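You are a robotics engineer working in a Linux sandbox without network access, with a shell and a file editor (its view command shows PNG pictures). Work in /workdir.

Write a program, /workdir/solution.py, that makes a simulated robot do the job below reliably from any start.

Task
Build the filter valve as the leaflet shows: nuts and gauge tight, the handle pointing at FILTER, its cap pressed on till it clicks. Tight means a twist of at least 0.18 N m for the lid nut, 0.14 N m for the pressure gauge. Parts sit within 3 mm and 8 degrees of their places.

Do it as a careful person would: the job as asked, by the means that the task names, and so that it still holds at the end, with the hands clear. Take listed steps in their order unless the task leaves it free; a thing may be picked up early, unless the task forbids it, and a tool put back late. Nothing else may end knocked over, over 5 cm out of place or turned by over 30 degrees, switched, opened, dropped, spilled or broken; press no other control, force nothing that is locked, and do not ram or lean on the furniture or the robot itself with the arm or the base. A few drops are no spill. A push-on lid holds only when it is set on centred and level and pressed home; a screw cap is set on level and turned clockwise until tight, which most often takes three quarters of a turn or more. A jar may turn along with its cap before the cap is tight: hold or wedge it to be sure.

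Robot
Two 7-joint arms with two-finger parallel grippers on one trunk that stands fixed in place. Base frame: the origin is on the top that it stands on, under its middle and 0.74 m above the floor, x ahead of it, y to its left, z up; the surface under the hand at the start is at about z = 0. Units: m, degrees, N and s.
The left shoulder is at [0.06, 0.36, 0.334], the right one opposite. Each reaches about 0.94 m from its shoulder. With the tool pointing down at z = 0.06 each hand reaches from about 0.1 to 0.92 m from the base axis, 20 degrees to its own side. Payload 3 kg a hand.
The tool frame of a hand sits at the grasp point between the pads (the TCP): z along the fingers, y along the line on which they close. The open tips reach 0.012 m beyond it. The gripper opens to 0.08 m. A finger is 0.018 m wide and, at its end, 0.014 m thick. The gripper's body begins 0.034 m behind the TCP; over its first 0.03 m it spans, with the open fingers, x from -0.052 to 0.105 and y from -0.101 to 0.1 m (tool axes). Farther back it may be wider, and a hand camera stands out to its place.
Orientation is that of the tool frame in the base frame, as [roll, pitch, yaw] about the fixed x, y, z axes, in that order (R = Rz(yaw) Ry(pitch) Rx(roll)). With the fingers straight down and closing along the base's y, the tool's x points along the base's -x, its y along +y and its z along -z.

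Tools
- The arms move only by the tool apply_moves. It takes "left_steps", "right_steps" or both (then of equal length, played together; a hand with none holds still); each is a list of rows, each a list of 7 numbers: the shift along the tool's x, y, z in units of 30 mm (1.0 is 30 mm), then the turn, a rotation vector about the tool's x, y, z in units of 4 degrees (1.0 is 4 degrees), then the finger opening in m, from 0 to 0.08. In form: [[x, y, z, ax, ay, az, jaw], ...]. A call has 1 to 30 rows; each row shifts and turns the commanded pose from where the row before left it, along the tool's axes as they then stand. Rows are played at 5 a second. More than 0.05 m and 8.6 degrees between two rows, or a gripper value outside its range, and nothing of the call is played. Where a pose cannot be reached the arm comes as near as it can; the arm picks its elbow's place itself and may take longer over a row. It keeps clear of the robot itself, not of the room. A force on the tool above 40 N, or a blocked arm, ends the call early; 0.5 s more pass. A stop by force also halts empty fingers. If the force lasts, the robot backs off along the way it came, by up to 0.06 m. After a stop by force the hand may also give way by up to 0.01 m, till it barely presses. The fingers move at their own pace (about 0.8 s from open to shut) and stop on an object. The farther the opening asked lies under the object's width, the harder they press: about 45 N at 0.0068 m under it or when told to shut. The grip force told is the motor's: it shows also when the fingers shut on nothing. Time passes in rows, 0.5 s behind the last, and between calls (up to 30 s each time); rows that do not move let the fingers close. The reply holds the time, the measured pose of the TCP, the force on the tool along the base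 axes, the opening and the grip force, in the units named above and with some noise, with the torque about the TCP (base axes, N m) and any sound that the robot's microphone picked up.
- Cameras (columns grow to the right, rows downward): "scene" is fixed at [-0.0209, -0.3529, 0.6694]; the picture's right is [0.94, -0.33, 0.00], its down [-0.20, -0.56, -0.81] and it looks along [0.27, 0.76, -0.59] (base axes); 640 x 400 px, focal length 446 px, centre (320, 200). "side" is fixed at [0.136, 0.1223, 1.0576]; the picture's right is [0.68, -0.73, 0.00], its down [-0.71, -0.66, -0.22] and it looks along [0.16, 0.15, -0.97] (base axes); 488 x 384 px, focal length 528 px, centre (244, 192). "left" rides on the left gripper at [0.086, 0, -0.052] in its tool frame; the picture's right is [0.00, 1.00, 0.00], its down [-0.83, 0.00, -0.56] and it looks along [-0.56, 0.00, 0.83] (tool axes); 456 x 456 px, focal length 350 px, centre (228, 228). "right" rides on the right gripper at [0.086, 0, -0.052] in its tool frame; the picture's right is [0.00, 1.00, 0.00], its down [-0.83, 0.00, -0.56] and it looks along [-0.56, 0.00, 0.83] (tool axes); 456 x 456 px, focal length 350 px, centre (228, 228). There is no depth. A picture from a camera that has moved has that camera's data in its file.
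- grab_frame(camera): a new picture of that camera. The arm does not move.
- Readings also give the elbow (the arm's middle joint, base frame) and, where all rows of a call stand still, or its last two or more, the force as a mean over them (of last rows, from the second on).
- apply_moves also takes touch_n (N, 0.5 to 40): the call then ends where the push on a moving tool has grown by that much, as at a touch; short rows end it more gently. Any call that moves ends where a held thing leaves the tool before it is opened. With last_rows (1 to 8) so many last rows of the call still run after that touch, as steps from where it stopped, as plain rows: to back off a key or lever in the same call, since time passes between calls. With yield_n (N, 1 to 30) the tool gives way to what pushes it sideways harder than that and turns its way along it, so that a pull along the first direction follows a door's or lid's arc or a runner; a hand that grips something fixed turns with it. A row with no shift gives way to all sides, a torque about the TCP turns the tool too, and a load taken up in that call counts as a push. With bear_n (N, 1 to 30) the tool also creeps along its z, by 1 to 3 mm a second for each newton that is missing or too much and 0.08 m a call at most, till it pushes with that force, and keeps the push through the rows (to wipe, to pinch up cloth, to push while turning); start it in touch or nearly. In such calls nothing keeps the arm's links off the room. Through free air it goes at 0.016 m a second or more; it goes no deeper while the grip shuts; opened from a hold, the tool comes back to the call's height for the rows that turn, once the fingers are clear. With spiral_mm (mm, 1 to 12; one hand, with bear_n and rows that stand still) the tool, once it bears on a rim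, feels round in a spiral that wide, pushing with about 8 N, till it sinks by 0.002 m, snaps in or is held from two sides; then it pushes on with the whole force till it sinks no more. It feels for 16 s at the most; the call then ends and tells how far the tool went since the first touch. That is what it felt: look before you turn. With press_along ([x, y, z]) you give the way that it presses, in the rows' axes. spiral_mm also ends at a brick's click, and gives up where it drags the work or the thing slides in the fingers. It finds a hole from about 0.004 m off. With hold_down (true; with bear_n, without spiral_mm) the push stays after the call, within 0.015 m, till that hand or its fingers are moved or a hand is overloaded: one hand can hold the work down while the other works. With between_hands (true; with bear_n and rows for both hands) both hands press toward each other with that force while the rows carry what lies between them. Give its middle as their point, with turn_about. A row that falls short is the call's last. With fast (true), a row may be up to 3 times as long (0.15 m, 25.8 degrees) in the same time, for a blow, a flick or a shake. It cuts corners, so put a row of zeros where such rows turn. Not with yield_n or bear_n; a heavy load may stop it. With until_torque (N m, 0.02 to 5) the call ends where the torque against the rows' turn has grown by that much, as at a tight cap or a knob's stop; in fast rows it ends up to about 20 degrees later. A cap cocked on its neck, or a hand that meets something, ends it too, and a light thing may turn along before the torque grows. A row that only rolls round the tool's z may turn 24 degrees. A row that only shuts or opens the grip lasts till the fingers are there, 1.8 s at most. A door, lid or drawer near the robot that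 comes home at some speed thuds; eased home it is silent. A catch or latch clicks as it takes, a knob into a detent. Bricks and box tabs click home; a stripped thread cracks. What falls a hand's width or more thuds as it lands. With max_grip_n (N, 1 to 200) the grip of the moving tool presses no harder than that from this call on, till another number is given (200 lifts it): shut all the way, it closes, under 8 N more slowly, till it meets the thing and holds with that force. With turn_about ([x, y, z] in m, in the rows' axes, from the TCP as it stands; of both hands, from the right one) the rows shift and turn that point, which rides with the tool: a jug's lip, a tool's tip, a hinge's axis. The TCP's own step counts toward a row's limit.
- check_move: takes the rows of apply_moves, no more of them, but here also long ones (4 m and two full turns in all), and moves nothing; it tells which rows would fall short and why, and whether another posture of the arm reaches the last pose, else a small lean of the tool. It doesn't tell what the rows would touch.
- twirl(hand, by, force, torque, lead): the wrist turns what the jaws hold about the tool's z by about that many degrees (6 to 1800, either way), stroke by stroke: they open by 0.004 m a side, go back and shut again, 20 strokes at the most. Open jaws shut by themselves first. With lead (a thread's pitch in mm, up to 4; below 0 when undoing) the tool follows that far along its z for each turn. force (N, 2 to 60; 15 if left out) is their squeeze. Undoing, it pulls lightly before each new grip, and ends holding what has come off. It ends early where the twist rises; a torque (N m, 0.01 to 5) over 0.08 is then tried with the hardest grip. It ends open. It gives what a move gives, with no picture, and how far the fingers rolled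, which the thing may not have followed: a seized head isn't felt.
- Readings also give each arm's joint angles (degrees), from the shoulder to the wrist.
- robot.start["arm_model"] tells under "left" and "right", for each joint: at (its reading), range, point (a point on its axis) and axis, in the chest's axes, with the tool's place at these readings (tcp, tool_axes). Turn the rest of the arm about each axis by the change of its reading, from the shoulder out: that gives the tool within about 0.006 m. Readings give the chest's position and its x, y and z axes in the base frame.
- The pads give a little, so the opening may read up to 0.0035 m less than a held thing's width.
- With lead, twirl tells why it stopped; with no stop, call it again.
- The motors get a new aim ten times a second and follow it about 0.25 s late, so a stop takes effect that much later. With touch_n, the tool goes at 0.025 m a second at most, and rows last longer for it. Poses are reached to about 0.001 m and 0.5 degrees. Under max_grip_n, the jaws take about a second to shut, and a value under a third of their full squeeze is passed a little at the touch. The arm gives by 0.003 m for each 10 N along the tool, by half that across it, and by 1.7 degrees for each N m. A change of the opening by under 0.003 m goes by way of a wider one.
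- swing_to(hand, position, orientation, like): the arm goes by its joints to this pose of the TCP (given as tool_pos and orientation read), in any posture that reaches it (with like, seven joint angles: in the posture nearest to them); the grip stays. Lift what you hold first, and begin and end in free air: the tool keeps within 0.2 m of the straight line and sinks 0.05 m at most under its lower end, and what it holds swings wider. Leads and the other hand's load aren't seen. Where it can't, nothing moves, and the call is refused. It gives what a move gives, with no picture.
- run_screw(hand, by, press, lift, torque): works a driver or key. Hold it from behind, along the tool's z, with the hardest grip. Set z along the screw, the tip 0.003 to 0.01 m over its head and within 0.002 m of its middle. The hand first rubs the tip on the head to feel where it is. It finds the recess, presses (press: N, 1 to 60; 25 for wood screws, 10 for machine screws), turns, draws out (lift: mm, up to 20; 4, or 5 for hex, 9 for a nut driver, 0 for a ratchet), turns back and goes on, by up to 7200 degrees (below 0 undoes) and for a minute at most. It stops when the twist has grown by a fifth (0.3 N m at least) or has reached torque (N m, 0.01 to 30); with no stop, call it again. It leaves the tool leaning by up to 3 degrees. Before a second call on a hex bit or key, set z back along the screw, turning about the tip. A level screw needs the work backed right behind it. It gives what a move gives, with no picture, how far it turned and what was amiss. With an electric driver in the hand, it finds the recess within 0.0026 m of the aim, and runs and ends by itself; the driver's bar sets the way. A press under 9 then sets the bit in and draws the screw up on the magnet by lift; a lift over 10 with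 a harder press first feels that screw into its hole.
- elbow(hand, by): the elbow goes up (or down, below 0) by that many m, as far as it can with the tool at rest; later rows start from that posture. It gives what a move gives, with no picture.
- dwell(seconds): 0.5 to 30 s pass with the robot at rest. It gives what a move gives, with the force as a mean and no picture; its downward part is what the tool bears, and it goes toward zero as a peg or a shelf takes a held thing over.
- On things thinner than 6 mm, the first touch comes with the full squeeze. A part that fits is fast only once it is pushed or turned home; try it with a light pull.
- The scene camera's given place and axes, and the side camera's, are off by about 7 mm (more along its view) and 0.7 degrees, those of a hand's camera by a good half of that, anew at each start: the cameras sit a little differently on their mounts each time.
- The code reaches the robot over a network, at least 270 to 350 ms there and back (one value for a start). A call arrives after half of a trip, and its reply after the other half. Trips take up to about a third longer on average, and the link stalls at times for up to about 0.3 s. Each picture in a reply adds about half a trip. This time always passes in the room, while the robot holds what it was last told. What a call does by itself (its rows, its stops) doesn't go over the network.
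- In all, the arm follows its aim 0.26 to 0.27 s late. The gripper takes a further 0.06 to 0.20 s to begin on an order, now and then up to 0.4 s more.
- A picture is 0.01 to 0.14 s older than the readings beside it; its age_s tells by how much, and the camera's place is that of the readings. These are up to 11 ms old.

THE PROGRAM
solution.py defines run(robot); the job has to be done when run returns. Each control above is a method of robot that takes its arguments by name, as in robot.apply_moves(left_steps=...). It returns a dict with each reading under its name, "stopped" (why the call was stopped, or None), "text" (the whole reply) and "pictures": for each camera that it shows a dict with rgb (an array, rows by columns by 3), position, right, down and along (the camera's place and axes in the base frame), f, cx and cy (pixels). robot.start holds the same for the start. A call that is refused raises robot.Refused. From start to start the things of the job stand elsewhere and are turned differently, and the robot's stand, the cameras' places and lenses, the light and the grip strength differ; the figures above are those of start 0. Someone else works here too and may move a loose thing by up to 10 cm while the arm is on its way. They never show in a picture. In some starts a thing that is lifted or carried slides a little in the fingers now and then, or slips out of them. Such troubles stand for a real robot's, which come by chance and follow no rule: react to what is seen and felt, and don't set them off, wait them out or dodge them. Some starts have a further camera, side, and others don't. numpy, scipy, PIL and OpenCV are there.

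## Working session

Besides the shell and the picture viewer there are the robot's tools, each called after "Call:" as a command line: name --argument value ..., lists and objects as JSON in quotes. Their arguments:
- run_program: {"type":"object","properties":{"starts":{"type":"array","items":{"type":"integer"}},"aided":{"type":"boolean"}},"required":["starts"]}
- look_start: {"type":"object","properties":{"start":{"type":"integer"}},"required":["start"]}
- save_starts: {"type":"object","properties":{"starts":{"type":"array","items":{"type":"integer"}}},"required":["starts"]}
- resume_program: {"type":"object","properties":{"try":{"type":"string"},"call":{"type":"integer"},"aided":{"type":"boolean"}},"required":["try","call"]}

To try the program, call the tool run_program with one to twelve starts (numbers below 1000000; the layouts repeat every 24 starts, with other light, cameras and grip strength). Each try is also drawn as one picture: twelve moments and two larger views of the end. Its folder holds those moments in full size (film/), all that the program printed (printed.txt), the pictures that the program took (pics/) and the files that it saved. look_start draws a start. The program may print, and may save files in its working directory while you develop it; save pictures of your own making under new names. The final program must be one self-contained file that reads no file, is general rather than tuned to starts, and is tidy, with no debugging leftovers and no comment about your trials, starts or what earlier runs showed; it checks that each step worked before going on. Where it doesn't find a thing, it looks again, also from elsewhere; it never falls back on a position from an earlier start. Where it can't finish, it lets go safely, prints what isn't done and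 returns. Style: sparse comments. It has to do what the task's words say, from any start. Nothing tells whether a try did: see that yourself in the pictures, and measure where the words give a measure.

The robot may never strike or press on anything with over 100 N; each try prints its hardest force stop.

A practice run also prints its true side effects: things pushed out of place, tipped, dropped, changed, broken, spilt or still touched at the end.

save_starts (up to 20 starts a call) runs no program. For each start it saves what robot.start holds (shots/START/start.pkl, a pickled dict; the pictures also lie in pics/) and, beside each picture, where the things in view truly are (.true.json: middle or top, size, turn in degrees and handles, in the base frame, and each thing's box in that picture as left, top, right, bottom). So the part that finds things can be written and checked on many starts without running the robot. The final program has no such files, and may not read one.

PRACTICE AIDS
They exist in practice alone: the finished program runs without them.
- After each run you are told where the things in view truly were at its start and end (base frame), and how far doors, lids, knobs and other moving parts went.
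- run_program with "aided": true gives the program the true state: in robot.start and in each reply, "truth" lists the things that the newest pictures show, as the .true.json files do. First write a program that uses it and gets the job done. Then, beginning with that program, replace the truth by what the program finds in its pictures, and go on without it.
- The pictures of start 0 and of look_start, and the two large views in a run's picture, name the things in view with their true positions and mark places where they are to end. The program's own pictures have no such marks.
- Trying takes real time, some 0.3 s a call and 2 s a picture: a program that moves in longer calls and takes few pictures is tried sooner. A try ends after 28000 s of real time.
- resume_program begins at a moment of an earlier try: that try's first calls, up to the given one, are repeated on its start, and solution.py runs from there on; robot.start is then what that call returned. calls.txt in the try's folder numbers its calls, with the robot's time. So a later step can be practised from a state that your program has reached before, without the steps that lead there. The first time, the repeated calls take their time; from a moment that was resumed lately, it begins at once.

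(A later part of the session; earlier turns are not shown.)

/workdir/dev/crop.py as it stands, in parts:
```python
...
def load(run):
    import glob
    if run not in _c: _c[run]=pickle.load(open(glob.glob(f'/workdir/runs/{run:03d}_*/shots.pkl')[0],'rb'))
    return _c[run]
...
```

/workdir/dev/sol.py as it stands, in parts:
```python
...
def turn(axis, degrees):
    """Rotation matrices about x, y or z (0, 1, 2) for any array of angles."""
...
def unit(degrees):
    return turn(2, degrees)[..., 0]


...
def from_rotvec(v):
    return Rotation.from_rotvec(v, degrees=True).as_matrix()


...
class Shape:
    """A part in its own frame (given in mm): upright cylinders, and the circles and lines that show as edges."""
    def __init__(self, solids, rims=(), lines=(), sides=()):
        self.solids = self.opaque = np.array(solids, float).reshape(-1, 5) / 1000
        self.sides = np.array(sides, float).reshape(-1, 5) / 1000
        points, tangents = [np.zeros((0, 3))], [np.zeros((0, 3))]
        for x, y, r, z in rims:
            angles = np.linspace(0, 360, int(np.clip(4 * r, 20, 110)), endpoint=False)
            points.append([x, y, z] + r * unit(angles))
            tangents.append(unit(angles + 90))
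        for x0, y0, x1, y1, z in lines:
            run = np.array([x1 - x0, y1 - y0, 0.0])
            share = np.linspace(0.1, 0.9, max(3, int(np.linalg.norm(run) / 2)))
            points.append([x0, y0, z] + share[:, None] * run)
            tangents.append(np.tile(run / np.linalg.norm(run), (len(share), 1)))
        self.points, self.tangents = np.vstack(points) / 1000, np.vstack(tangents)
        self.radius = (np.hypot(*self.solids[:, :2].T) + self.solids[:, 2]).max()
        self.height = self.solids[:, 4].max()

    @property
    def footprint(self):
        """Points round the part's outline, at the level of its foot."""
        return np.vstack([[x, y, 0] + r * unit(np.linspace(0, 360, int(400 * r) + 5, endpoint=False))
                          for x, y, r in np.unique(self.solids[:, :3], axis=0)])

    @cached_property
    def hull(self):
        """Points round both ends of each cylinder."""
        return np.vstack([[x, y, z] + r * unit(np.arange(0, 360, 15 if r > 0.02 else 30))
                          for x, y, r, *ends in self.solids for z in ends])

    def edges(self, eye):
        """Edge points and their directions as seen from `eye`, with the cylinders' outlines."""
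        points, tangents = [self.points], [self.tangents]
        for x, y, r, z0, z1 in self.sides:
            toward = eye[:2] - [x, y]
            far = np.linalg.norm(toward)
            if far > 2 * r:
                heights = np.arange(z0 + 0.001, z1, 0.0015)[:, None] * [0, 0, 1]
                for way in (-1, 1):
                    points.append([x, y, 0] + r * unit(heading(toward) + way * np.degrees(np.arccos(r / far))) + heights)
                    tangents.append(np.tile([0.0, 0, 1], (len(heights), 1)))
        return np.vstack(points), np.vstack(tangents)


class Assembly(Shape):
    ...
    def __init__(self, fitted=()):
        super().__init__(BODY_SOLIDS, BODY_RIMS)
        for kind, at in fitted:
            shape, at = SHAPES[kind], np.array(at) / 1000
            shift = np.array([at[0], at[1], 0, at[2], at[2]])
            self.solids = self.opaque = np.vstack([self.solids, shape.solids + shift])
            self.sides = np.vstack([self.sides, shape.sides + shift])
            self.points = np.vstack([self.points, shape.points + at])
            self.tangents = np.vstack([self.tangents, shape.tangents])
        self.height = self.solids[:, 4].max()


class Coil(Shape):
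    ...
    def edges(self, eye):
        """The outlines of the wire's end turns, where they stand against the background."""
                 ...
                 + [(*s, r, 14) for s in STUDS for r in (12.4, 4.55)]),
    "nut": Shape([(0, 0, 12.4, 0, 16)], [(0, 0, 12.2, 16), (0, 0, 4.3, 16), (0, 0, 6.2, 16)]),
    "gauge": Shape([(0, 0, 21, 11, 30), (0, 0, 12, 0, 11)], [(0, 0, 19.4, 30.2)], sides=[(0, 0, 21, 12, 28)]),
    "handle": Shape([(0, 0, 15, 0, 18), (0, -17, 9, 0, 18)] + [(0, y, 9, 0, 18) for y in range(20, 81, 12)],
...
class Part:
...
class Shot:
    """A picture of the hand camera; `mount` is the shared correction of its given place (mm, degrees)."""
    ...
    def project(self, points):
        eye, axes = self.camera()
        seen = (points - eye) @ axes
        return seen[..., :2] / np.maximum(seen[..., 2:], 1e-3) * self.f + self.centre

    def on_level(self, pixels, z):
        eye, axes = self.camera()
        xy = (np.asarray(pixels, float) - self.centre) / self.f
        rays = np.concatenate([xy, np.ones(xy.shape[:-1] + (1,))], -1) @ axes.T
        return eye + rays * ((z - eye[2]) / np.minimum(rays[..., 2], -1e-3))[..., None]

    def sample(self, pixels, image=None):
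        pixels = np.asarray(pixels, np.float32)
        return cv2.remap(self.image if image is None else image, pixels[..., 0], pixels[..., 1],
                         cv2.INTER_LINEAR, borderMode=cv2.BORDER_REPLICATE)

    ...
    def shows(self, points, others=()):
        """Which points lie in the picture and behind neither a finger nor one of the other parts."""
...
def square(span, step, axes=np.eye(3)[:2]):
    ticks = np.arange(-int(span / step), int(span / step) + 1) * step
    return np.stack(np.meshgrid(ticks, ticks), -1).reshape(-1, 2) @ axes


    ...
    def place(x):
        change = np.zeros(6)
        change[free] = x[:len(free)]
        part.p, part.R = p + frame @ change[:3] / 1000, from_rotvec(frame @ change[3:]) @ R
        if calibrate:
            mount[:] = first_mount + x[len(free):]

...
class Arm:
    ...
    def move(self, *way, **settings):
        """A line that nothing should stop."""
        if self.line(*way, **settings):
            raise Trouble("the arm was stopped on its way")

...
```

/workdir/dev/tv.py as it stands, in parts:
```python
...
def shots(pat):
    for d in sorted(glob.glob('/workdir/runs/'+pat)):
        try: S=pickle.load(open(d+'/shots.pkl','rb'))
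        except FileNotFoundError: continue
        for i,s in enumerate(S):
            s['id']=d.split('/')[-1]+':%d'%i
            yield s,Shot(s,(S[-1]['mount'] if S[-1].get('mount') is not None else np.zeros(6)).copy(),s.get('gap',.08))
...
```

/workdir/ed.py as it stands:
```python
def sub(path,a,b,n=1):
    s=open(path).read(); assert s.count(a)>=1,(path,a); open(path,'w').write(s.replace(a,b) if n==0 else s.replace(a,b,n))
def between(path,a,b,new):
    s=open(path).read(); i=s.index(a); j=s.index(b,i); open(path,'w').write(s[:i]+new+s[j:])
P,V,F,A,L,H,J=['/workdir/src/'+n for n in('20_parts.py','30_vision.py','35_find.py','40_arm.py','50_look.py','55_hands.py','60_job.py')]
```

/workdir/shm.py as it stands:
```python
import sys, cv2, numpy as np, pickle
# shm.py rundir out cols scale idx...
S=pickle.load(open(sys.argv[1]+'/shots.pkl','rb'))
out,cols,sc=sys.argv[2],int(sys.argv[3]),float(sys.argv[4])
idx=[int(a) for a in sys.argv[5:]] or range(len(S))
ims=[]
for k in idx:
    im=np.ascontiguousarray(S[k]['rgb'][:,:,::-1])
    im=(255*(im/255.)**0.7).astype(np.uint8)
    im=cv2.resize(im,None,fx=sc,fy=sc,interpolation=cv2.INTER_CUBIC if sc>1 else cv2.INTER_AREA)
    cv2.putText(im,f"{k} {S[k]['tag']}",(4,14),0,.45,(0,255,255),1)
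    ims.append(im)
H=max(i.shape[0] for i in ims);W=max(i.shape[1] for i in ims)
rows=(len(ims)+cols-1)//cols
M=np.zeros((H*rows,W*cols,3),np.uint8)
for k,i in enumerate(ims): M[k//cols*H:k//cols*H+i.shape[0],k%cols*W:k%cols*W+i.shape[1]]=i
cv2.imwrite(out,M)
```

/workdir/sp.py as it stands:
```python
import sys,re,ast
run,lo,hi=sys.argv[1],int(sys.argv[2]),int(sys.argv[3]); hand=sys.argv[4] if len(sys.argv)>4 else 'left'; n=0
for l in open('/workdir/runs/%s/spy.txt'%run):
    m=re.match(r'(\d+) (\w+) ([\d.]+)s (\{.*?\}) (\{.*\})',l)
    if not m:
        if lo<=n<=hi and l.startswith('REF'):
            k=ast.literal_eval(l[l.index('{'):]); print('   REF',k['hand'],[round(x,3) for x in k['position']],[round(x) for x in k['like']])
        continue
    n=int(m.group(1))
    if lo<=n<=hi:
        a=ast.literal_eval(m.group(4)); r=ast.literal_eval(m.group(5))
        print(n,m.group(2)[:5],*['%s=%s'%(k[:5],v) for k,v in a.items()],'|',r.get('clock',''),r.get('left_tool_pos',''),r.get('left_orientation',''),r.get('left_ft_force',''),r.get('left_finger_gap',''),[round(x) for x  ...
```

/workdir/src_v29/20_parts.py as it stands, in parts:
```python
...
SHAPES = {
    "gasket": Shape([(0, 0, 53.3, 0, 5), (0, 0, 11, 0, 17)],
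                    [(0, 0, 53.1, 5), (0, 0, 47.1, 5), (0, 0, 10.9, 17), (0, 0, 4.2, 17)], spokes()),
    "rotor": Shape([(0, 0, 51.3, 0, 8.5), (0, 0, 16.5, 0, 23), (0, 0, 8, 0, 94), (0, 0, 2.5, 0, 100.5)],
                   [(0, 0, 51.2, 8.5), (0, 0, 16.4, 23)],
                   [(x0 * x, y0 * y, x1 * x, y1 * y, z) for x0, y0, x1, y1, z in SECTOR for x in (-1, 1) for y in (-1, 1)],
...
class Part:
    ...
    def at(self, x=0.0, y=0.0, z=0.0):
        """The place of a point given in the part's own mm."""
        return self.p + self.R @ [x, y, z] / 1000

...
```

```bash
cd /workdir; grep -v refused runs/029_start32/log.txt | cut -c1-170 | head -70; python sp.py 029_start32 66 72 | cut -c1-260; python sp.py 029_start32 130 134| cut -c1-260;  python sp.py 029_start32 141 144| cut -c1-260
```

```text
#45/11 calibrated [0.664 1.4 2.7 -0.317 -0.245 -0.036] [0.375 0.586 0] -88.5 0.811
#52/13 located nut [0.391 0.348 0] 0 0.728 moved [0.068 1.1] 0
#55/13 gripped nut False 24.4 [43.5] [0.1 0.4 -0.5] tilt 40.0
#71/13    >> heard thud
#71/13 TROUBLE nut the arm was stopped on its way
#82/14 located nut [0.381 0.444 0] 0 0.696 moved [0.236 0.799] 0
#85/14 gripped nut False 24.3 [43.1] [-0.5 -0.6 -1.1] tilt 40.0
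#96/14    >> heard thud
#98/14 dropped nut 125 [0.232 -0.024 0.12] thud
#101/15 TRUTH nut {"centre": [0.285, 0.005, 0.012], "tilt": 90, "foot_top_z": [-0.004, 0.028]}
#118/19 located cap [0.205 0.527 0] 0 0.926 moved [-0.8 0.609] 0
#121/19 gripped cap False 23.4 [43.8] [0.2 -0.5 1.1] tilt 40.0
#131/19    >> heard thud
#133/19 TROUBLE cap the arm was stopped on its way
#139/20 located gauge [0.445 0.777 0] 0 0.935 moved [0.71 -0.334] 0
#142/20 gripped gauge False 40.8 [43.3] [0.1 0.7 -0.3] tilt 40.0
#143/20 TROUBLE gauge the arm was stopped on its way
#153/21 located spring [0.441 0.443 0] 30.4 0 moved [7.5 -9.0] 150.0
#153/21 TROUBLE spring the spring has been moved
#163/22 located rotor [0.171 0.179 0] 111.4 0.666 moved [0.366 0.319] -0.191
#166/22 gripped rotor False 15.1 [43.1] [-0.2 -1.4 -0.6] tilt 10.0
#179/22 dropped rotor 60 [0.208 0.864 0.13] thud
#182/23 TRUTH rotor {"centre": [0.102, 0.901, 0.05], "tilt": 0, "foot_top_z": [0.0, 0.101]}
#196/27 located seat [0.36 0.783 0] 0 0.948 moved [-0.103 0.127] 0
#198/27 TROUBLE seat the fingers met something
#201/27 TROUBLE collar no way for the arm to get there
#211/28 located handle [0.518 0.491 0] -176.0 0.911 moved [0.0872 0.727] 0.0214
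#214/28 gripped handle False 30.4 [43.3] [0.3 -0.7 0.8] tilt 18.0
#227/28 dropped handle 50 [0.424 -0.096 0.1] thud
#230/29 TRUTH handle {"centre": [0.339, -0.152, 0.009], "tilt": 0, "foot_top_z": [0.0, 0.018]}
#243/33 located lid [0.37 0.183 0] 108.9 0.816 moved [0.192 0.77] -0.05
#246/33 gripped lid False 50.3 [42.4] [-0.9 0.8 2.7] tilt 40.0
#258/33 dropped lid 90 [0.376 0.144 0.12] thud
#261/34 TRUTH lid {"centre": [0.382, 0.145, 0.034], "tilt": 136, "foot_top_z": [-0.03, 0.099]}
#274/38 located gasket [0.265 0.415 0] 60.4 0.953 moved [0.143 1.1] 0.0487
#277/38 gripped gasket False 21.2 [43.2] [-0.4 -0.1 0] tilt 40.0
#289/38 dropped gasket 120 [0.184 -0.096 0.13] thud
#294/39 TRUTH gasket {"centre": [0.118, 0.009, 0.009], "tilt": 0, "foot_top_z": [0.0, 0.017]}
#309/43 located nut [0.407 0.392 0] 0 0.696 moved [-0.204 1.1] 0
#311/43 TROUBLE nut the fingers met something
#337/50 real time 568.6
66 swing hand=left | 129.2 [0.1507, 0.9895, 0.2049] [177.7, -28.5, 95.2] [0.1, 0.4, 0.1] 0.0244 [-87, 17, 3, 126, -26, 9, -145] 
67 swing hand=left | 131.4 [0.1582, 0.964, 0.2295] [176.2, -21.8, 103.5] [-0.4, 0.4, -0.2] 0.0244 [-88, 11, 7, 128, -17, 20, -144] 
68 swing hand=left | 133.0 [0.1836, 0.8639, 0.2007] [179.9, 0.2, 120.0] [0.6, 1.1, 0.6] 0.0244 [-86, 6, 10, 132, -1, 42, -135] 
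69 check left_=2 |      [] 
70 apply left_=8 | 135.9 [0.1831, 0.864, 0.19] [179.9, 24.8, 119.8] [-0.2, 0.0, -0.4] 0.0244 [-90, 16, 10, 117, 14, 67, -149] 
71 apply left_=10 | 139.1 [0.1845, 0.8642, 0.0905] [-179.8, 50.0, 120.2] [-0.7, 0.0, 0.1] 0.0 [-96, 41, 12, 99, 19, 84, -154] stopped in row 10 (left hand): the held thing left the tool; the commanded pose is now the heardthud
72 apply left_=3 | 140.6 [0.1845, 0.8642, 0.0905] [-179.8, 50.0, 120.2] [-0.1, -0.1, -0.4] 0.0 [-96, 41, 12, 99, 19, 84, -154] 
130 swing hand=left | 256.0 [0.1669, 0.8587, 0.234] [-177.2, -23.5, 134.9] [0.3, 0.6, 0.7] 0.0234 [-123, -2, 49, 138, -34, 39, -92] 
131 swing hand=left | 257.6 [0.2075, 0.8641, 0.2003] [-179.8, -0.2, 140.3] [0.1, -0.3, 0.6] 0.0 [-126, 11, 52, 131, -13, 43, -104]  heardthud
132 check left_=2 |      [] 
133 apply left_=12 | 259.0 [0.2076, 0.8641, 0.2002] [-179.9, 0.0, 140.2] [-0.4, 0.8, 0.5] 0.0 [-126, 11, 52, 131, -13, 43, -104] stopped in row 1 (left hand): the held thing left the tool; the commanded pose is now the 
134 apply left_=3 | 260.6 [0.2079, 0.864, 0.2002] [180.0, 0.0, 140.2] [-0.6, -0.4, 0.6] 0.0 [-126, 11, 52, 131, -13, 43, -104] 
141 apply left_=12 touch=5 | 274.8 [0.4425, 0.7794, 0.0245] [180.0, -40.0, -45.2] [-0.2, 0.8, -0.2] 0.0537 [-79, 43, 24, 113, 34, 44, 47] 
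142 apply left_=2 max_g=200 | 276.6 [0.4424, 0.7795, 0.0246] [-179.9, -40.0, -45.2] [0.1, 0.7, -0.3] 0.0408 [-79, 43, 24, 113, 34, 44, 47] 
143 apply left_=10 | 279.5 [0.4159, 0.8067, 0.0705] [-179.9, -40.0, -45.2] [-0.4, -0.1, -0.4] 0.0 [-82, 37, 22, 112, 33, 50, 48] stopped in row 10 (left hand): the held thing left the tool; the commanded pose is now the
144 apply left_=3 | 281.0 [0.416, 0.8066, 0.0704] [180.0, -40.0, -45.2] [0.3, -0.2, -0.4] 0.0 [-82, 37, 22, 112, 33, 50, 48] 
```

```bash
cd /workdir; python shm.py runs/029_start41 v.png 5 0.7 18 19 20 21 29 30 31 32 34 35 36 37 39 40 41 42 44 23 24 25
```

```text
(no output)
```

View /workdir/v.png

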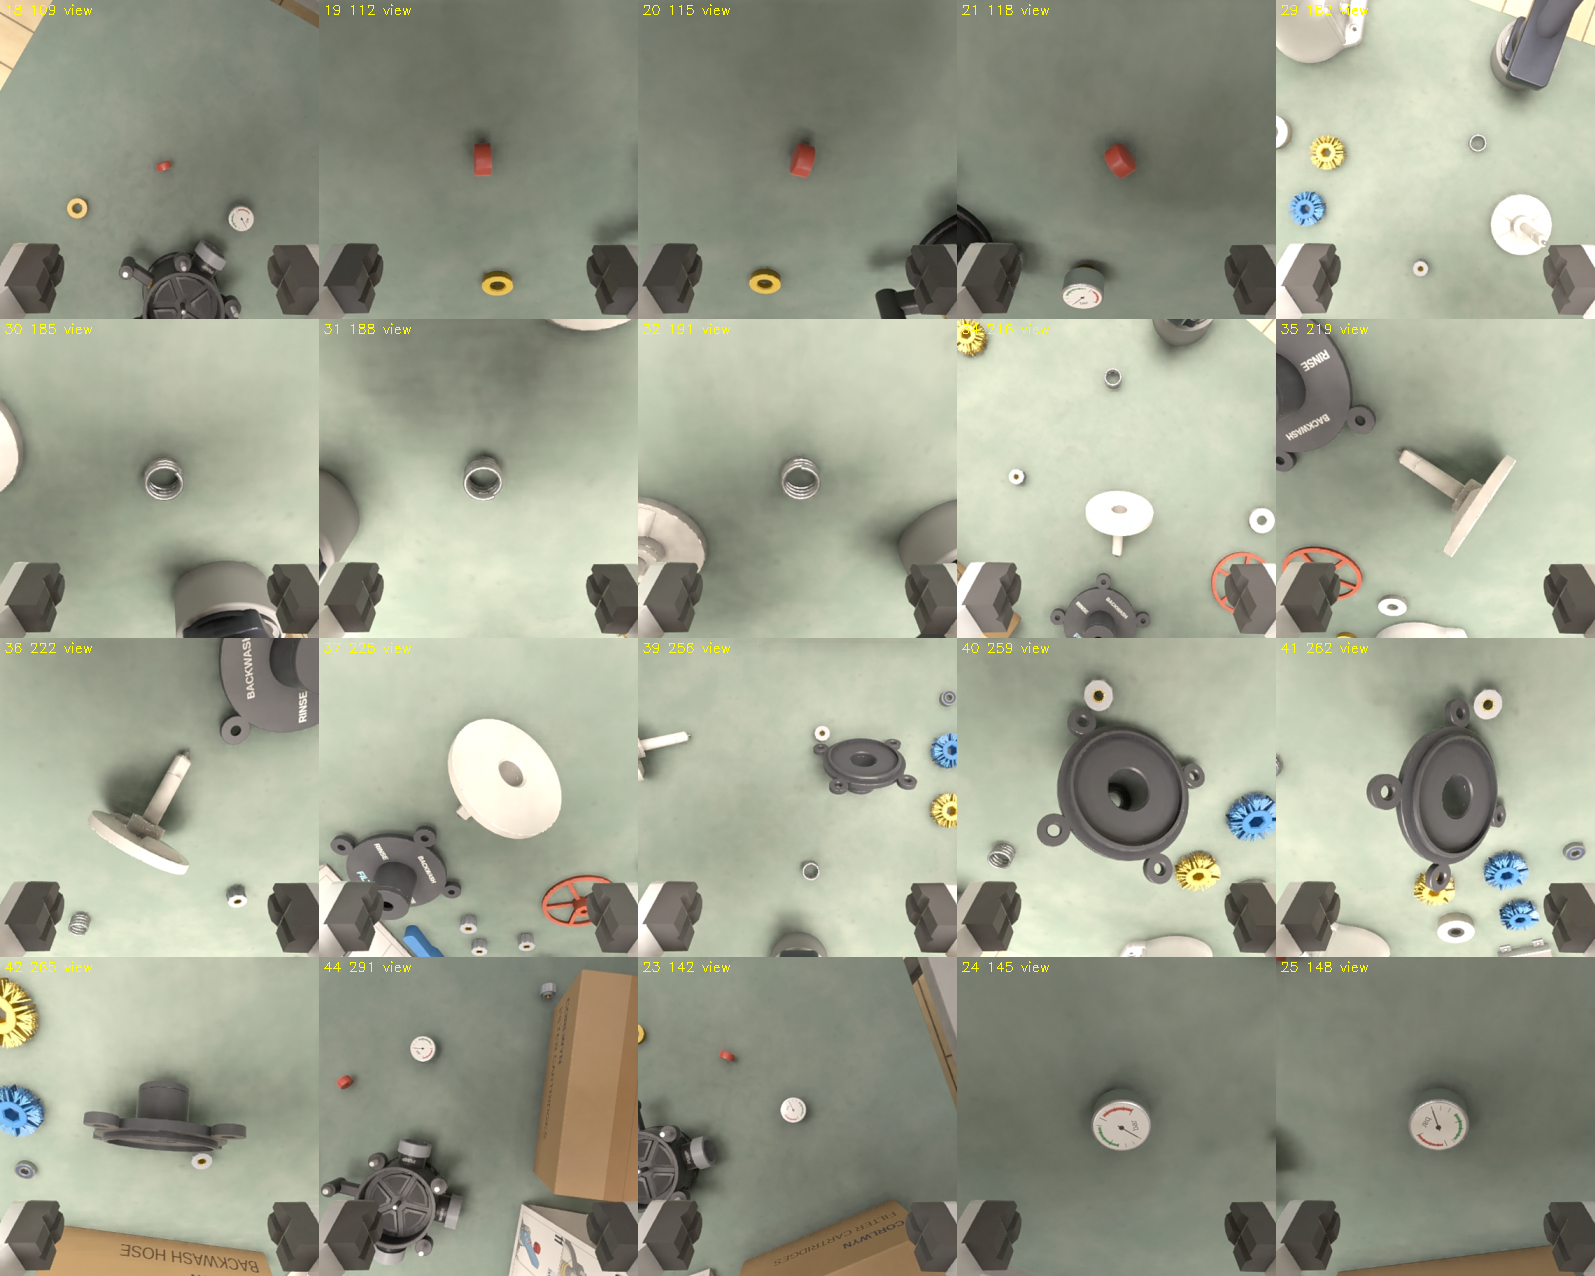

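```bash
cd /workdir; python shm.py runs/029_start32 v.png 5 0.7 15 16 17 18 21 27 34 35 36 37 43 44 45 46 47 48 49 50 39 40; cat dev/k1.txt
```

```text
(no output)
```

View /workdir/v.png

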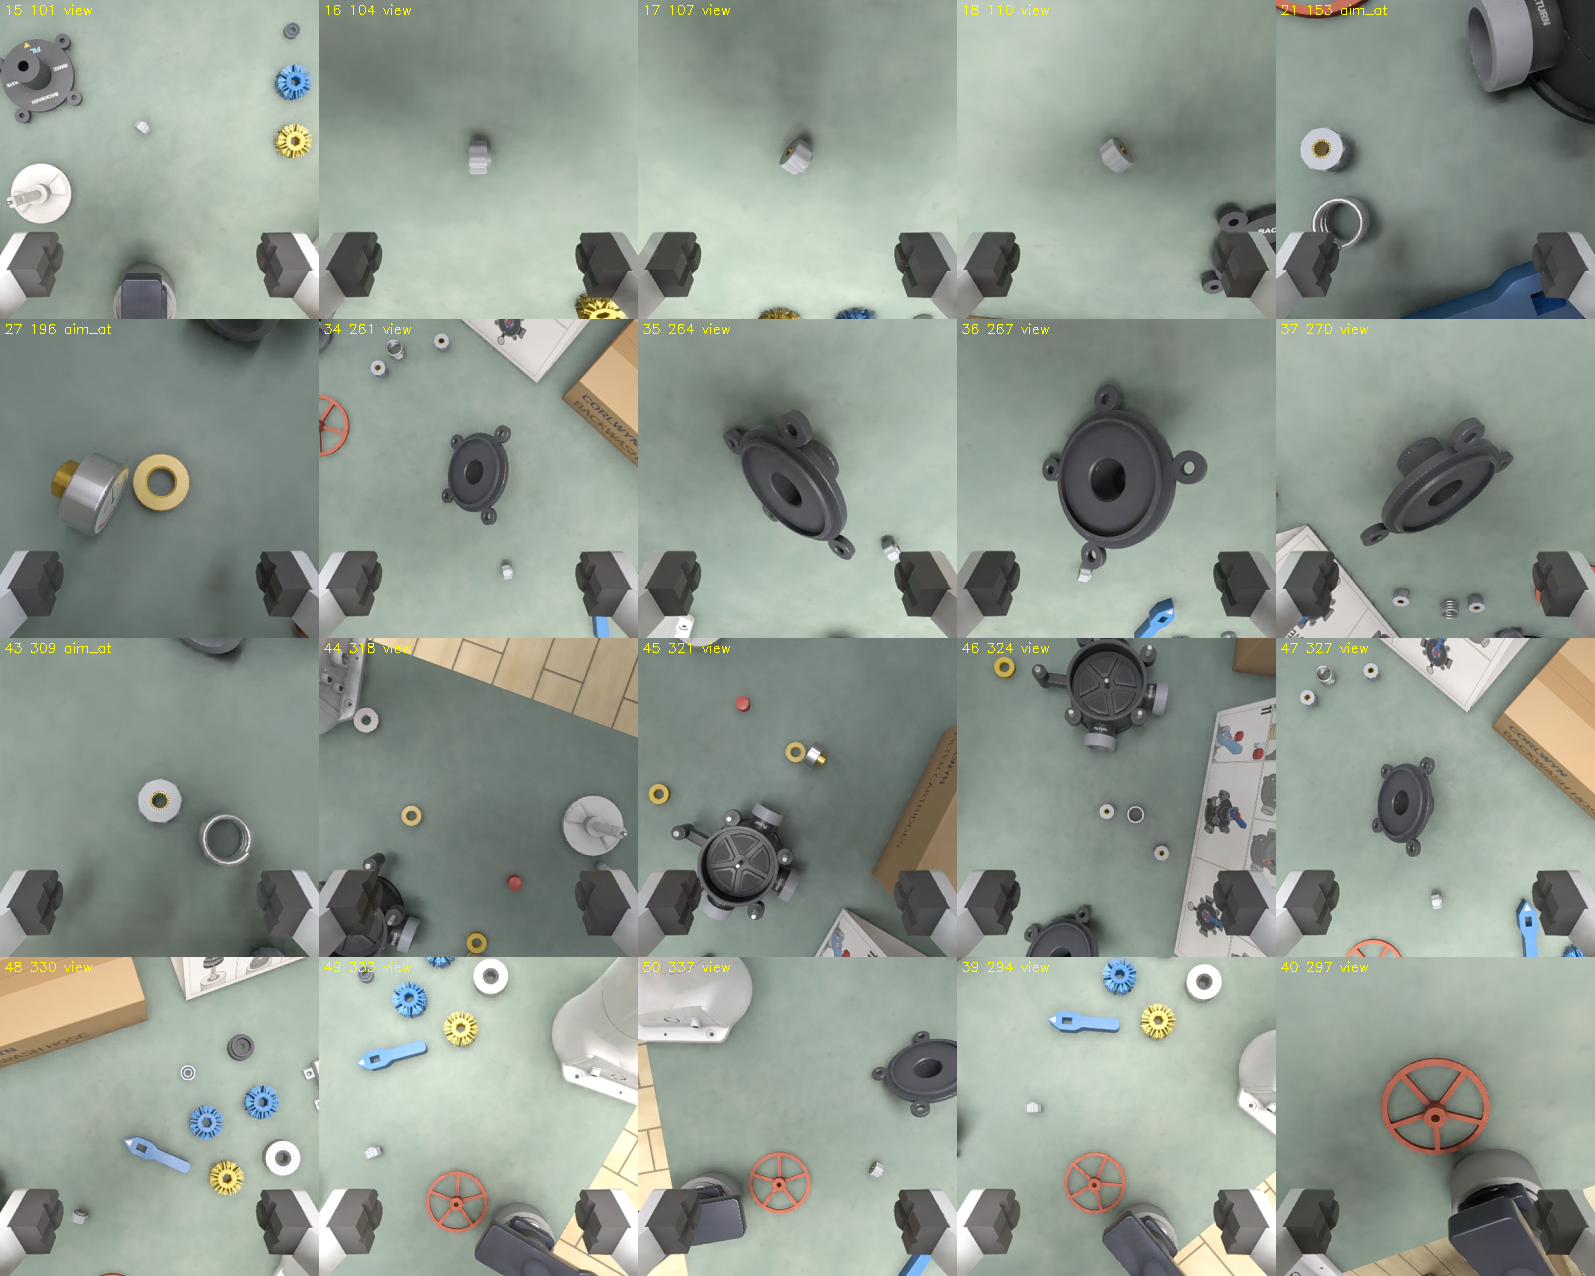

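```bash
cd /workdir; cat > e.py <<'E'
import pickle,cv2,numpy as np
ims=[]
for run,items in (('029_start32',[(16,228,228),(17,228,225),(18,228,225),(21,65,215),(27,130,250)]),('029_start41',[(18,235,237),(19,235,228),(20,235,228),(21,232,228),(44,327,47)])):
    S=pickle.load(open(f'runs/{run}/shots.pkl','rb'))
    for k,x,y in items:
        r=64 if k==27 else 40
        im=S[k]['rgb'][y-r:y+r,x-r:x+r,::-1]; im=(255*(im/255.)**.7).astype(np.uint8)
        ims.append(cv2.resize(im,(320,320),interpolation=cv2.INTER_CUBIC))
cv2.imwrite('v.png',np.vstack([np.hstack(ims[:5]),np.hstack(ims[5:])]))
S=pickle.load(open(f'runs/029_start41/shots.pkl','rb'))
for k in (19,35,40): print([t for t in S[k]['truth'] if t['tilt']>5])
E
python e.py; cat dev/k1.txt
```

```text
[{'name': 'stem cap', 'centre': [0.24, 0.761, 0.012], 'size': [0.025, 0.025, 0.012], 'yaw': 58.0, 'tilt': 86, 'foot_top_z': [-0.005, 0.029]}]
[{'name': 'valve rotor', 'centre': [0.349, 0.152, 0.026], 'size': [0.103, 0.101, 0.101], 'yaw': -174.0, 'tilt': 118, 'foot_top_z': [-0.054, 0.106]}, {'name': 'valve spring', 'centre': [0.158, -0.019, 0.01], 'size': [0.03, 0.029, 0.019], 'yaw': -71.0, 'tilt': 180, 'foot_top_z': [0.0, 0.019]}, {'name': 'stem cap', 'centre': [0.24, 0.761, 0.012], 'size': [0.025, 0.025, 0.012], 'yaw': 58.0, 'tilt': 86, 'foot_top_z': [-0.005, 0.029]}]
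[{'name': 'valve rotor', 'centre': [0.369, 0.227, 0.026], 'size': [0.103, 0.101, 0.101], 'yaw': -23.0, 'tilt': 118, 'foot_top_z': [-0.058, 0.11]}, {'name': 'valve spring', 'centre': [0.158, -0.019, 0.01], 'size': [0.03, 0.029, 0.019], 'yaw': -71.0, 'tilt': 180, 'foot_top_z': [0.0, 0.019]}, {'name': 'valve lid', 'centre': [0.32, -0.096, 0.04], 'size': [0.144, 0.128, 0.056], 'yaw': -86.0, 'tilt': 132, 'foot_top_z': [-0.026, 0.106]}, {'name': 'stem cap', 'centre': [0.24, 0.761, 0.012], 'size': [0.025, 0.025, 0.012], 'yaw': 58.0, 'tilt': 86, 'foot_top_z': [-0.005, 0.029]}]
23 [0.23 0.16] MOVE[0.3  0.12] 145 gasket-tilt20 gas:13/3°/18; rotor-tilt26 rot:12/3°/20; spring-tilt20 spr:10/4°/22; nut-tilt10 1:16/14°/14; nut-tilt10 MOVE[0.3  0.04] -15 MOVE[0.3  0.04] 165 gauge-tilt20 !fit_handle:the handle cannot be reached MOVE[ 0.25 -0.14] -145 handle-tilt15 cap:4/18°/36; swings 209 82s
17 [0.37 0.59] seat-tilt50 3:13/1°/15; MOVE[0.44 0.23] -45 MOVE[0.36 0.1 ] 150 collar-tilt50 col:10/2°/20; handle-tilt22 swings 201 53s
11 [0.38 0.27] sea:3/41°/27; seat-tilt10 sea:12/11°/19; nut-tilt20 MOVE[0.33 0.07] -45 MOVE[0.31 0.06] 150 col:5/48°/33; handle-tilt15 cap-tilt50 cap:11/4°/20; swings 163 51s
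```

View /workdir/v.png

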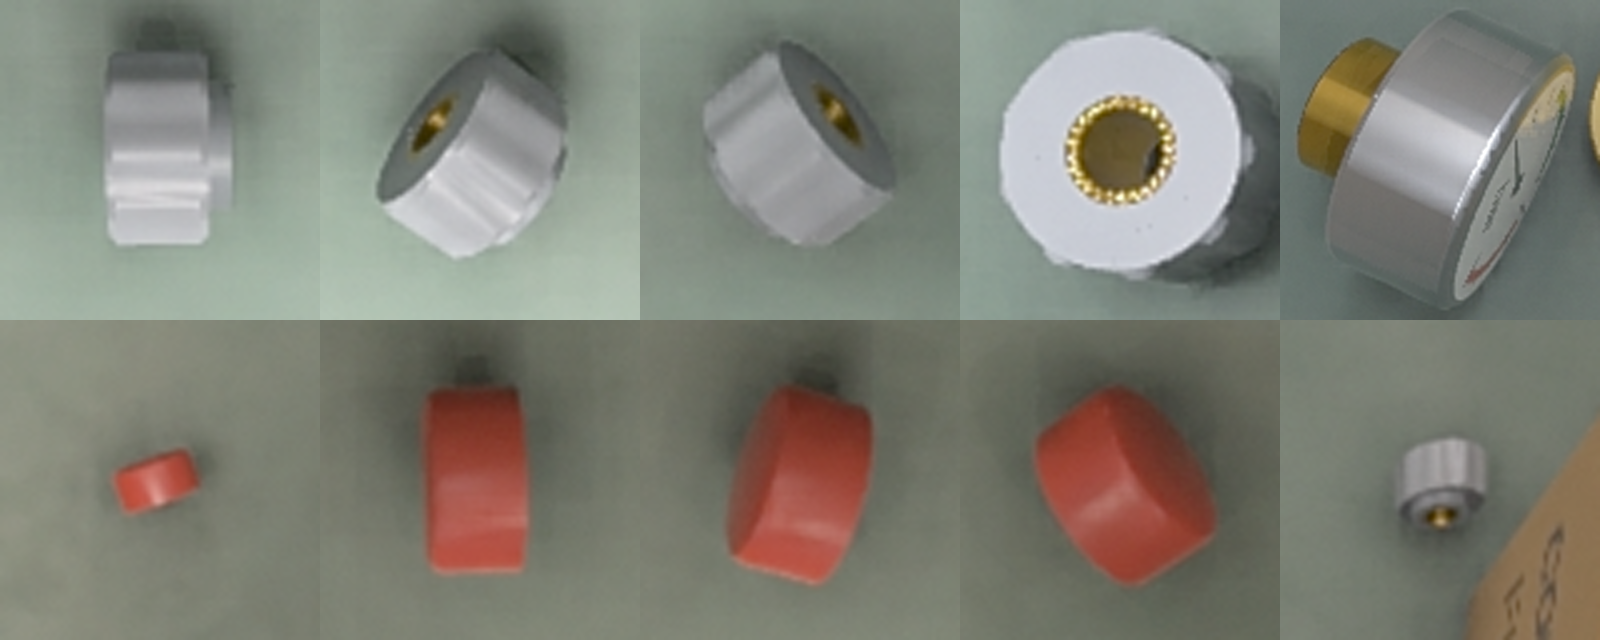

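```bash
cd /workdir; cat > src/37_fallen.py <<'E'


# ---------------------------------------------------------------- parts that have fallen

OWN_COLOURS = {"gasket": "red", "cap": "red", "seat": "yellow", "handle": "blue"}
REVERSIBLE = ("seat", "collar", "spring")


def silhouette(shot, parts, corner=0, size=None):
    mask = np.zeros(size or shot.rgb.shape[:2], np.uint8)
    for part in parts:
        for pixels in shot.project(part.p + part.shape.cans @ part.R.T) - corner:
            cv2.fillConvexPoly(mask, cv2.convexHull(np.int32(16 * pixels.clip(-2000, 2000))), 1, shift=4)
    return mask


def evidence(shot, kind, known):
    """For each pixel, from 1 where it may show an unaccounted part of this kind to -1 where the mat shows."""
    colours = shot.colours
    own = colours[OWN_COLOURS[kind]] if kind in OWN_COLOURS else 1 - colours["mat"] - colours["red"] - colours["blue"]
    alike = [part for part in known if kind not in OWN_COLOURS or OWN_COLOURS.get(part.kind) == OWN_COLOURS[kind]]
    own = own.clip(0, 1) * shot.open_view * (cv2.dilate(silhouette(shot, alike), np.ones((7, 7))) == 0)
    solid = ndimage.binary_fill_holes(ndimage.binary_closing(own > 0.5, iterations=2 + 3 * (kind == "spring")))
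    return np.where(ndimage.binary_erosion(solid), 1, 1.2 * own - 0.8 * colours["mat"] - 0.2).astype(np.float32)


def suspects(shot, kind, known):
    """Places where something of the part's size and colour lies apart from everything else."""
    shape, scale = SHAPES[kind], shot.f / np.linalg.norm(shot.on_level(shot.centre, 0.0) - shot.given[0])
    own = (evidence(shot, kind, known) > 0.3).astype(np.float32)
    reach = 1.15 * scale * np.linalg.norm(shape.hull - shape.middle, axis=1).max()
    ticks = np.arange(-int(reach) - 7, int(reach) + 8)
    radius = np.hypot(*np.meshgrid(ticks, ticks))
    area = scale ** 2 * (2 * shape.solids[:, 2] * (shape.solids[:, 4] - shape.solids[:, 3])).sum()
    core = cv2.filter2D(own, -1, np.clip(1 - (radius / reach) ** 2, 0, 1).astype(np.float32)) / min(area, reach ** 2)
    band = ((radius > reach) & (radius < reach + 7)).astype(np.float32)
    score = np.tanh(core) - 2 * cv2.filter2D(own, -1, band / band.sum())
    rows, columns = np.nonzero((score > 0.3) & (score == ndimage.maximum_filter(score, int(2 * reach))))
    return shot.on_level(np.c_[columns, rows], shape.middle[2])


class Outlines:
    """Matches a part of any attitude to its outlines in several pictures of a place."""

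    def __init__(self, shots, kind, place, known):
        self.part, self.views = Part(kind, place), []
        shape = self.part.shape
        self.size = np.linalg.norm(shape.hull - shape.middle, axis=1).max()
        ray = (shots[0].given[0] - place) / (shots[0].given[0] - place)[2]
        heights = np.arange(-0.012, 0.13, 0.004)
        grid = place + square(0.012 + self.size / 4, 0.003) + heights[:, None, None] * ray
        maps, votes = [evidence(shot, kind, known) for shot in shots], -4 * heights[:, None]
        for shot, weights in zip(shots, maps):
            blur = 0.5 * self.size * shot.f / np.linalg.norm(shot.given[0] - place)
            votes = votes + shot.sample(shot.project(grid), cv2.GaussianBlur(weights.clip(0, 1), (0, 0), blur))
        self.centre = grid.reshape(-1, 3)[votes.argmax()]
        for shot, weights in zip(shots, maps):
            reach = 1.8 * self.size * shot.f / np.linalg.norm(shot.given[0] - self.centre)
            low, high = (np.int32(shot.project(self.centre) + way * reach).clip(0, weights.shape[::-1]) for way in (-1, 1))
            if (high > low).all():
                self.views.append((shot, low, weights[low[1]:high[1], low[0]:high[0]]))

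    def masks(self, middle, R):
        """Set the part to a pose, resting on the table if it nearly does, and draw it for each picture."""
        part = self.part
        part.p, part.R = middle - R @ part.shape.middle, R
        lowest = part.p[2] + (part.shape.hull @ R[2]).min()
        part.p[2] -= lowest * (lowest < 0.5 * self.size)
        return [(silhouette(shot, [part], corner, weights.shape), weights) for shot, corner, weights in self.views]

    def score(self, middle, R):
        return sum(weights[mask > 0].sum() for mask, weights in self.masks(middle, R))

    def refine(self, middle, R, steps):
        best = self.score(middle, R), middle, R
        for step in steps:
            moves = [(step * self.size * move[:3], from_rotvec(100 * step * move[3:])) for move in [*np.eye(6), *-np.eye(6)]]
            for _ in range(8):
                before = best[0]
                for shift, spin in moves:
                    pose = best[1] + shift, spin @ best[2]
                    best = max(best, (self.score(*pose), *pose), key=lambda match: match[0])
                if best[0] == before:
                    break
        return best

    def match(self):
        """The best fitting part; its score is the share of its outlines that the pictures fill and do not overrun."""
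        spins, found = np.arange(0, 360, 45) if self.part.kind in ("lid", "handle") else [0], []
        for tilt in (0, 45, 90, 120, 150, 180):
            attitudes = [turn(2, yaw) @ turn(1, tilt) @ turn(2, spin) for yaw in range(0, 360, 30) for spin in spins]
            attitudes.sort(key=lambda R: -self.score(self.centre, R))
            found += [self.refine(self.centre, R, (0.2, 0.1)) for R in attitudes[:1 + 3 * (0 < tilt < 180)]]
        found.sort(key=lambda match: -match[0])
        starts = [match[1:] for match in found[:3]]
        starts += [(middle, R @ turn(axis, 180)) for middle, R in starts[:1] for axis in (0, 1)]
        score, middle, R = max((self.refine(*start, (0.1, 0.05, 0.02)) for start in starts), key=lambda match: match[0])
        masks = self.masks(middle, R)
        overrun = sum(weights[cv2.dilate(mask, np.ones((11, 11))) > cv2.dilate(mask, np.ones((3, 3)))].clip(0, 1).sum()
                      for mask, weights in masks)
        self.part.score = (score - overrun) / (1 + sum(mask.sum() for mask, _ in masks))
        return self.part
E
cat > e.py <<'E'
from ed import *
between(P,'''    @cached_property
    def hull''','    def edges(self, eye):','''    @property
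    def hull(self):
        return self.cans.reshape(-1, 3)

''')
sub(P,'''        self.radius = (np.hypot(*self.solids[:, :2].T) + self.solids[:, 2]).max()
        self.height = self.solids[:, 4].max()
''','''        self.measure()

    def measure(self):
        self.cans = np.array([np.vstack([[x, y, z] + r * unit(np.arange(0, 360, 18)) for z in ends])
                              for x, y, r, *ends in self.solids])
        self.radius = (np.hypot(*self.solids[:, :2].T) + self.solids[:, 2]).max()
        self.height = self.solids[:, 4].max()
        self.centre = (self.hull.min(0) + self.hull.max(0)) / 2
        self.size = np.linalg.norm(self.hull - self.centre, axis=1).max()
''')
sub(P,'''            self.tangents = np.vstack([self.tangents, shape.tangents])
        self.height = self.solids[:, 4].max()
''','''            self.tangents = np.vstack([self.tangents, shape.tangents])
        self.measure()
''')
sub(P,'Shape([(0, 0, 12.4, 0, 16)], [(0, 0, 12.2','Shape([(0, 0, 12.4, 3, 16), (0, 0, 8.5, 0, 3)], [(0, 0, 12.2')
sub(P,'(0, 0, 12, 0, 11)]','(0, 0, 8.5, 0, 11)]')
X='/workdir/src/37_fallen.py'
sub(X,'shape.middle','shape.centre',0)
sub(X,'np.linalg.norm(shape.hull - shape.centre, axis=1).max()\n    ticks','shape.size\n    ticks')
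sub(X,'''        shape = self.part.shape
        self.size = np.linalg.norm(shape.hull - shape.centre, axis=1).max()
''','''        self.size = self.part.shape.size
''')
E
python e.py; cat src/*.py > dev/sol2.py; cat > dev/t48.py <<'E'
import pickle,sys,time
from sol2 import *
import sol2
KIND={'filter valve body':'body','spider gasket':'gasket','valve rotor':'rotor','spring seat':'seat','valve spring':'spring','valve lid':'lid','thrust collar':'collar','valve handle':'handle','lid nut':'nut','stem cap':'cap','pressure gauge':'gauge'}
OFF={'body':9.5,'lid':-3.5,'handle':-27.75}
np.set_printoptions(precision=3,suppress=True,linewidth=200)
def tparts(truth):
    out=[]
    for t in truth:
        if t['name'] in KIND:
            k=KIND[t['name']]; p=Part(k,t['centre'],t['yaw']); p.p=p.at(0,OFF.get(k,0)); p.t=t; out.append(p)
    return out
def mk(p): return Shot(p,p['mount'],p['gap'])
CASES=[('32','nut',[15,16,17,18]),('32','rotor',[23,24,25,26]),('32','handle',[29,30,31,32]),('32','lid',[34,35,36,37]),('32','gasket',[39,40,41,42]),('32','gauge',[45,27]),
 ('41','nut',[13,14,15,16]),('41','cap',[18,19,20,21]),('41','gauge',[23,24,25,26]),('41','spring',[29,30,31,32]),('41','rotor',[34,35,36,37]),('41','lid',[39,40,41,42]),('41','gasket',[47,48,49,50]),('41','seat',[52,53,54,55])]
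SS={r:pickle.load(open(f'/workdir/runs/029_start{r}/shots.pkl','rb')) for r in('32','41')}
if __name__=='__main__':
  rows=[]
  for i in map(int,sys.argv[1:]):
    r,kind,idx=CASES[i]; S=SS[r]; shots=[mk(S[k]) for k in idx]
    T=tparts(S[idx[0]]['truth']); c=shots[1].on_level(shots[1].centre,.01)
    t=min([p for p in T if p.kind==kind],key=lambda p:np.linalg.norm(p.p-c)); known=[p for p in T if p is not t and p.t['tilt'] in(0,180)]
    t0=time.time(); sus=suspects(shots[0],kind,known); t1=time.time()
    d=np.linalg.norm((sus-t.t['centre'])[:,:2],axis=1)
    print(i,r,kind,'suspects',np.sort(d),'%.1fs'%(t1-t0),end=' ')
    if not len(d) or d.min()>.06: print(); continue
    O=Outlines(shots,kind,sus[d.argmin()],known); p=O.match()
    print('centre',O.centre-t.t['centre'],'->',p.p+p.R@p.shape.centre-t.t['centre'],'tilt %.0f'%np.degrees(np.arccos(p.R[2,2])),t.t['tilt'],'q %.2f'%p.score,'%.1fs'%(time.time()-t1),flush=True)
    ims=[]
    for shot,low,w in O.views:
        m=silhouette(shot,[p],low,w.shape); a=shot.rgb[low[1]:low[1]+w.shape[0],low[0]:low[0]+w.shape[1],::-1]; b=np.dstack([np.uint8((w+1)*127)]*3)
        for im in (a,b):
            im=cv2.resize(np.ascontiguousarray(im),(190,190),interpolation=cv2.INTER_CUBIC); mm=cv2.resize(m*255,(190,190))>127
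            im[mm&~ndimage.binary_erosion(mm)]=(0,0,255) if kind not in('cap','gasket') else (255,255,0); ims.append(im)
    rows.append(np.hstack(ims+[np.zeros((190,190,3),np.uint8)]*(8-len(ims))))
  cv2.imwrite('/workdir/v.png',np.vstack(rows))
E
cd dev; OMP_NUM_THREADS=1 python t48.py 0 1 2 3 4 5 6
```

```text
0 32 nut suspects [0.001 0.304] 0.2s centre [-0.001 -0.     0.   ] -> [-0.    -0.     0.001] tilt 94 90 q 0.82 0.7s
1 32 rotor suspects [0.016 0.169 0.202 0.276 0.289] 0.2s centre [-0.002 -0.001 -0.012] -> [-0.    -0.001  0.002] tilt 2 0 q 0.95 1.6s
2 32 handle suspects [0.004 0.102] 0.2s centre [ 0.006  0.004 -0.012] -> [-0.001 -0.     0.003] tilt 166 0 q 0.86 1.5s
3 32 lid suspects [0.005 0.177 0.26 ] 0.1s centre [-0.005  0.002 -0.018] -> [ 0.002 -0.001  0.002] tilt 135 136 q 0.85 2.1s
4 32 gasket suspects [0.] 0.1s centre [ 0.001  0.    -0.012] -> [-0.     0.001 -0.   ] tilt 1 0 q 0.99 1.2s
5 32 gauge suspects [0.003 0.228] 0.1s centre [-0.     0.011 -0.018] -> [-0.001  0.015  0.   ] tilt 91 90 q 0.67 0.4s
6 41 nut suspects [0.001 0.222] 0.1s centre [-0.001  0.001  0.004] -> [0.    0.001 0.004] tilt 159 0 q 0.90 0.7s
```

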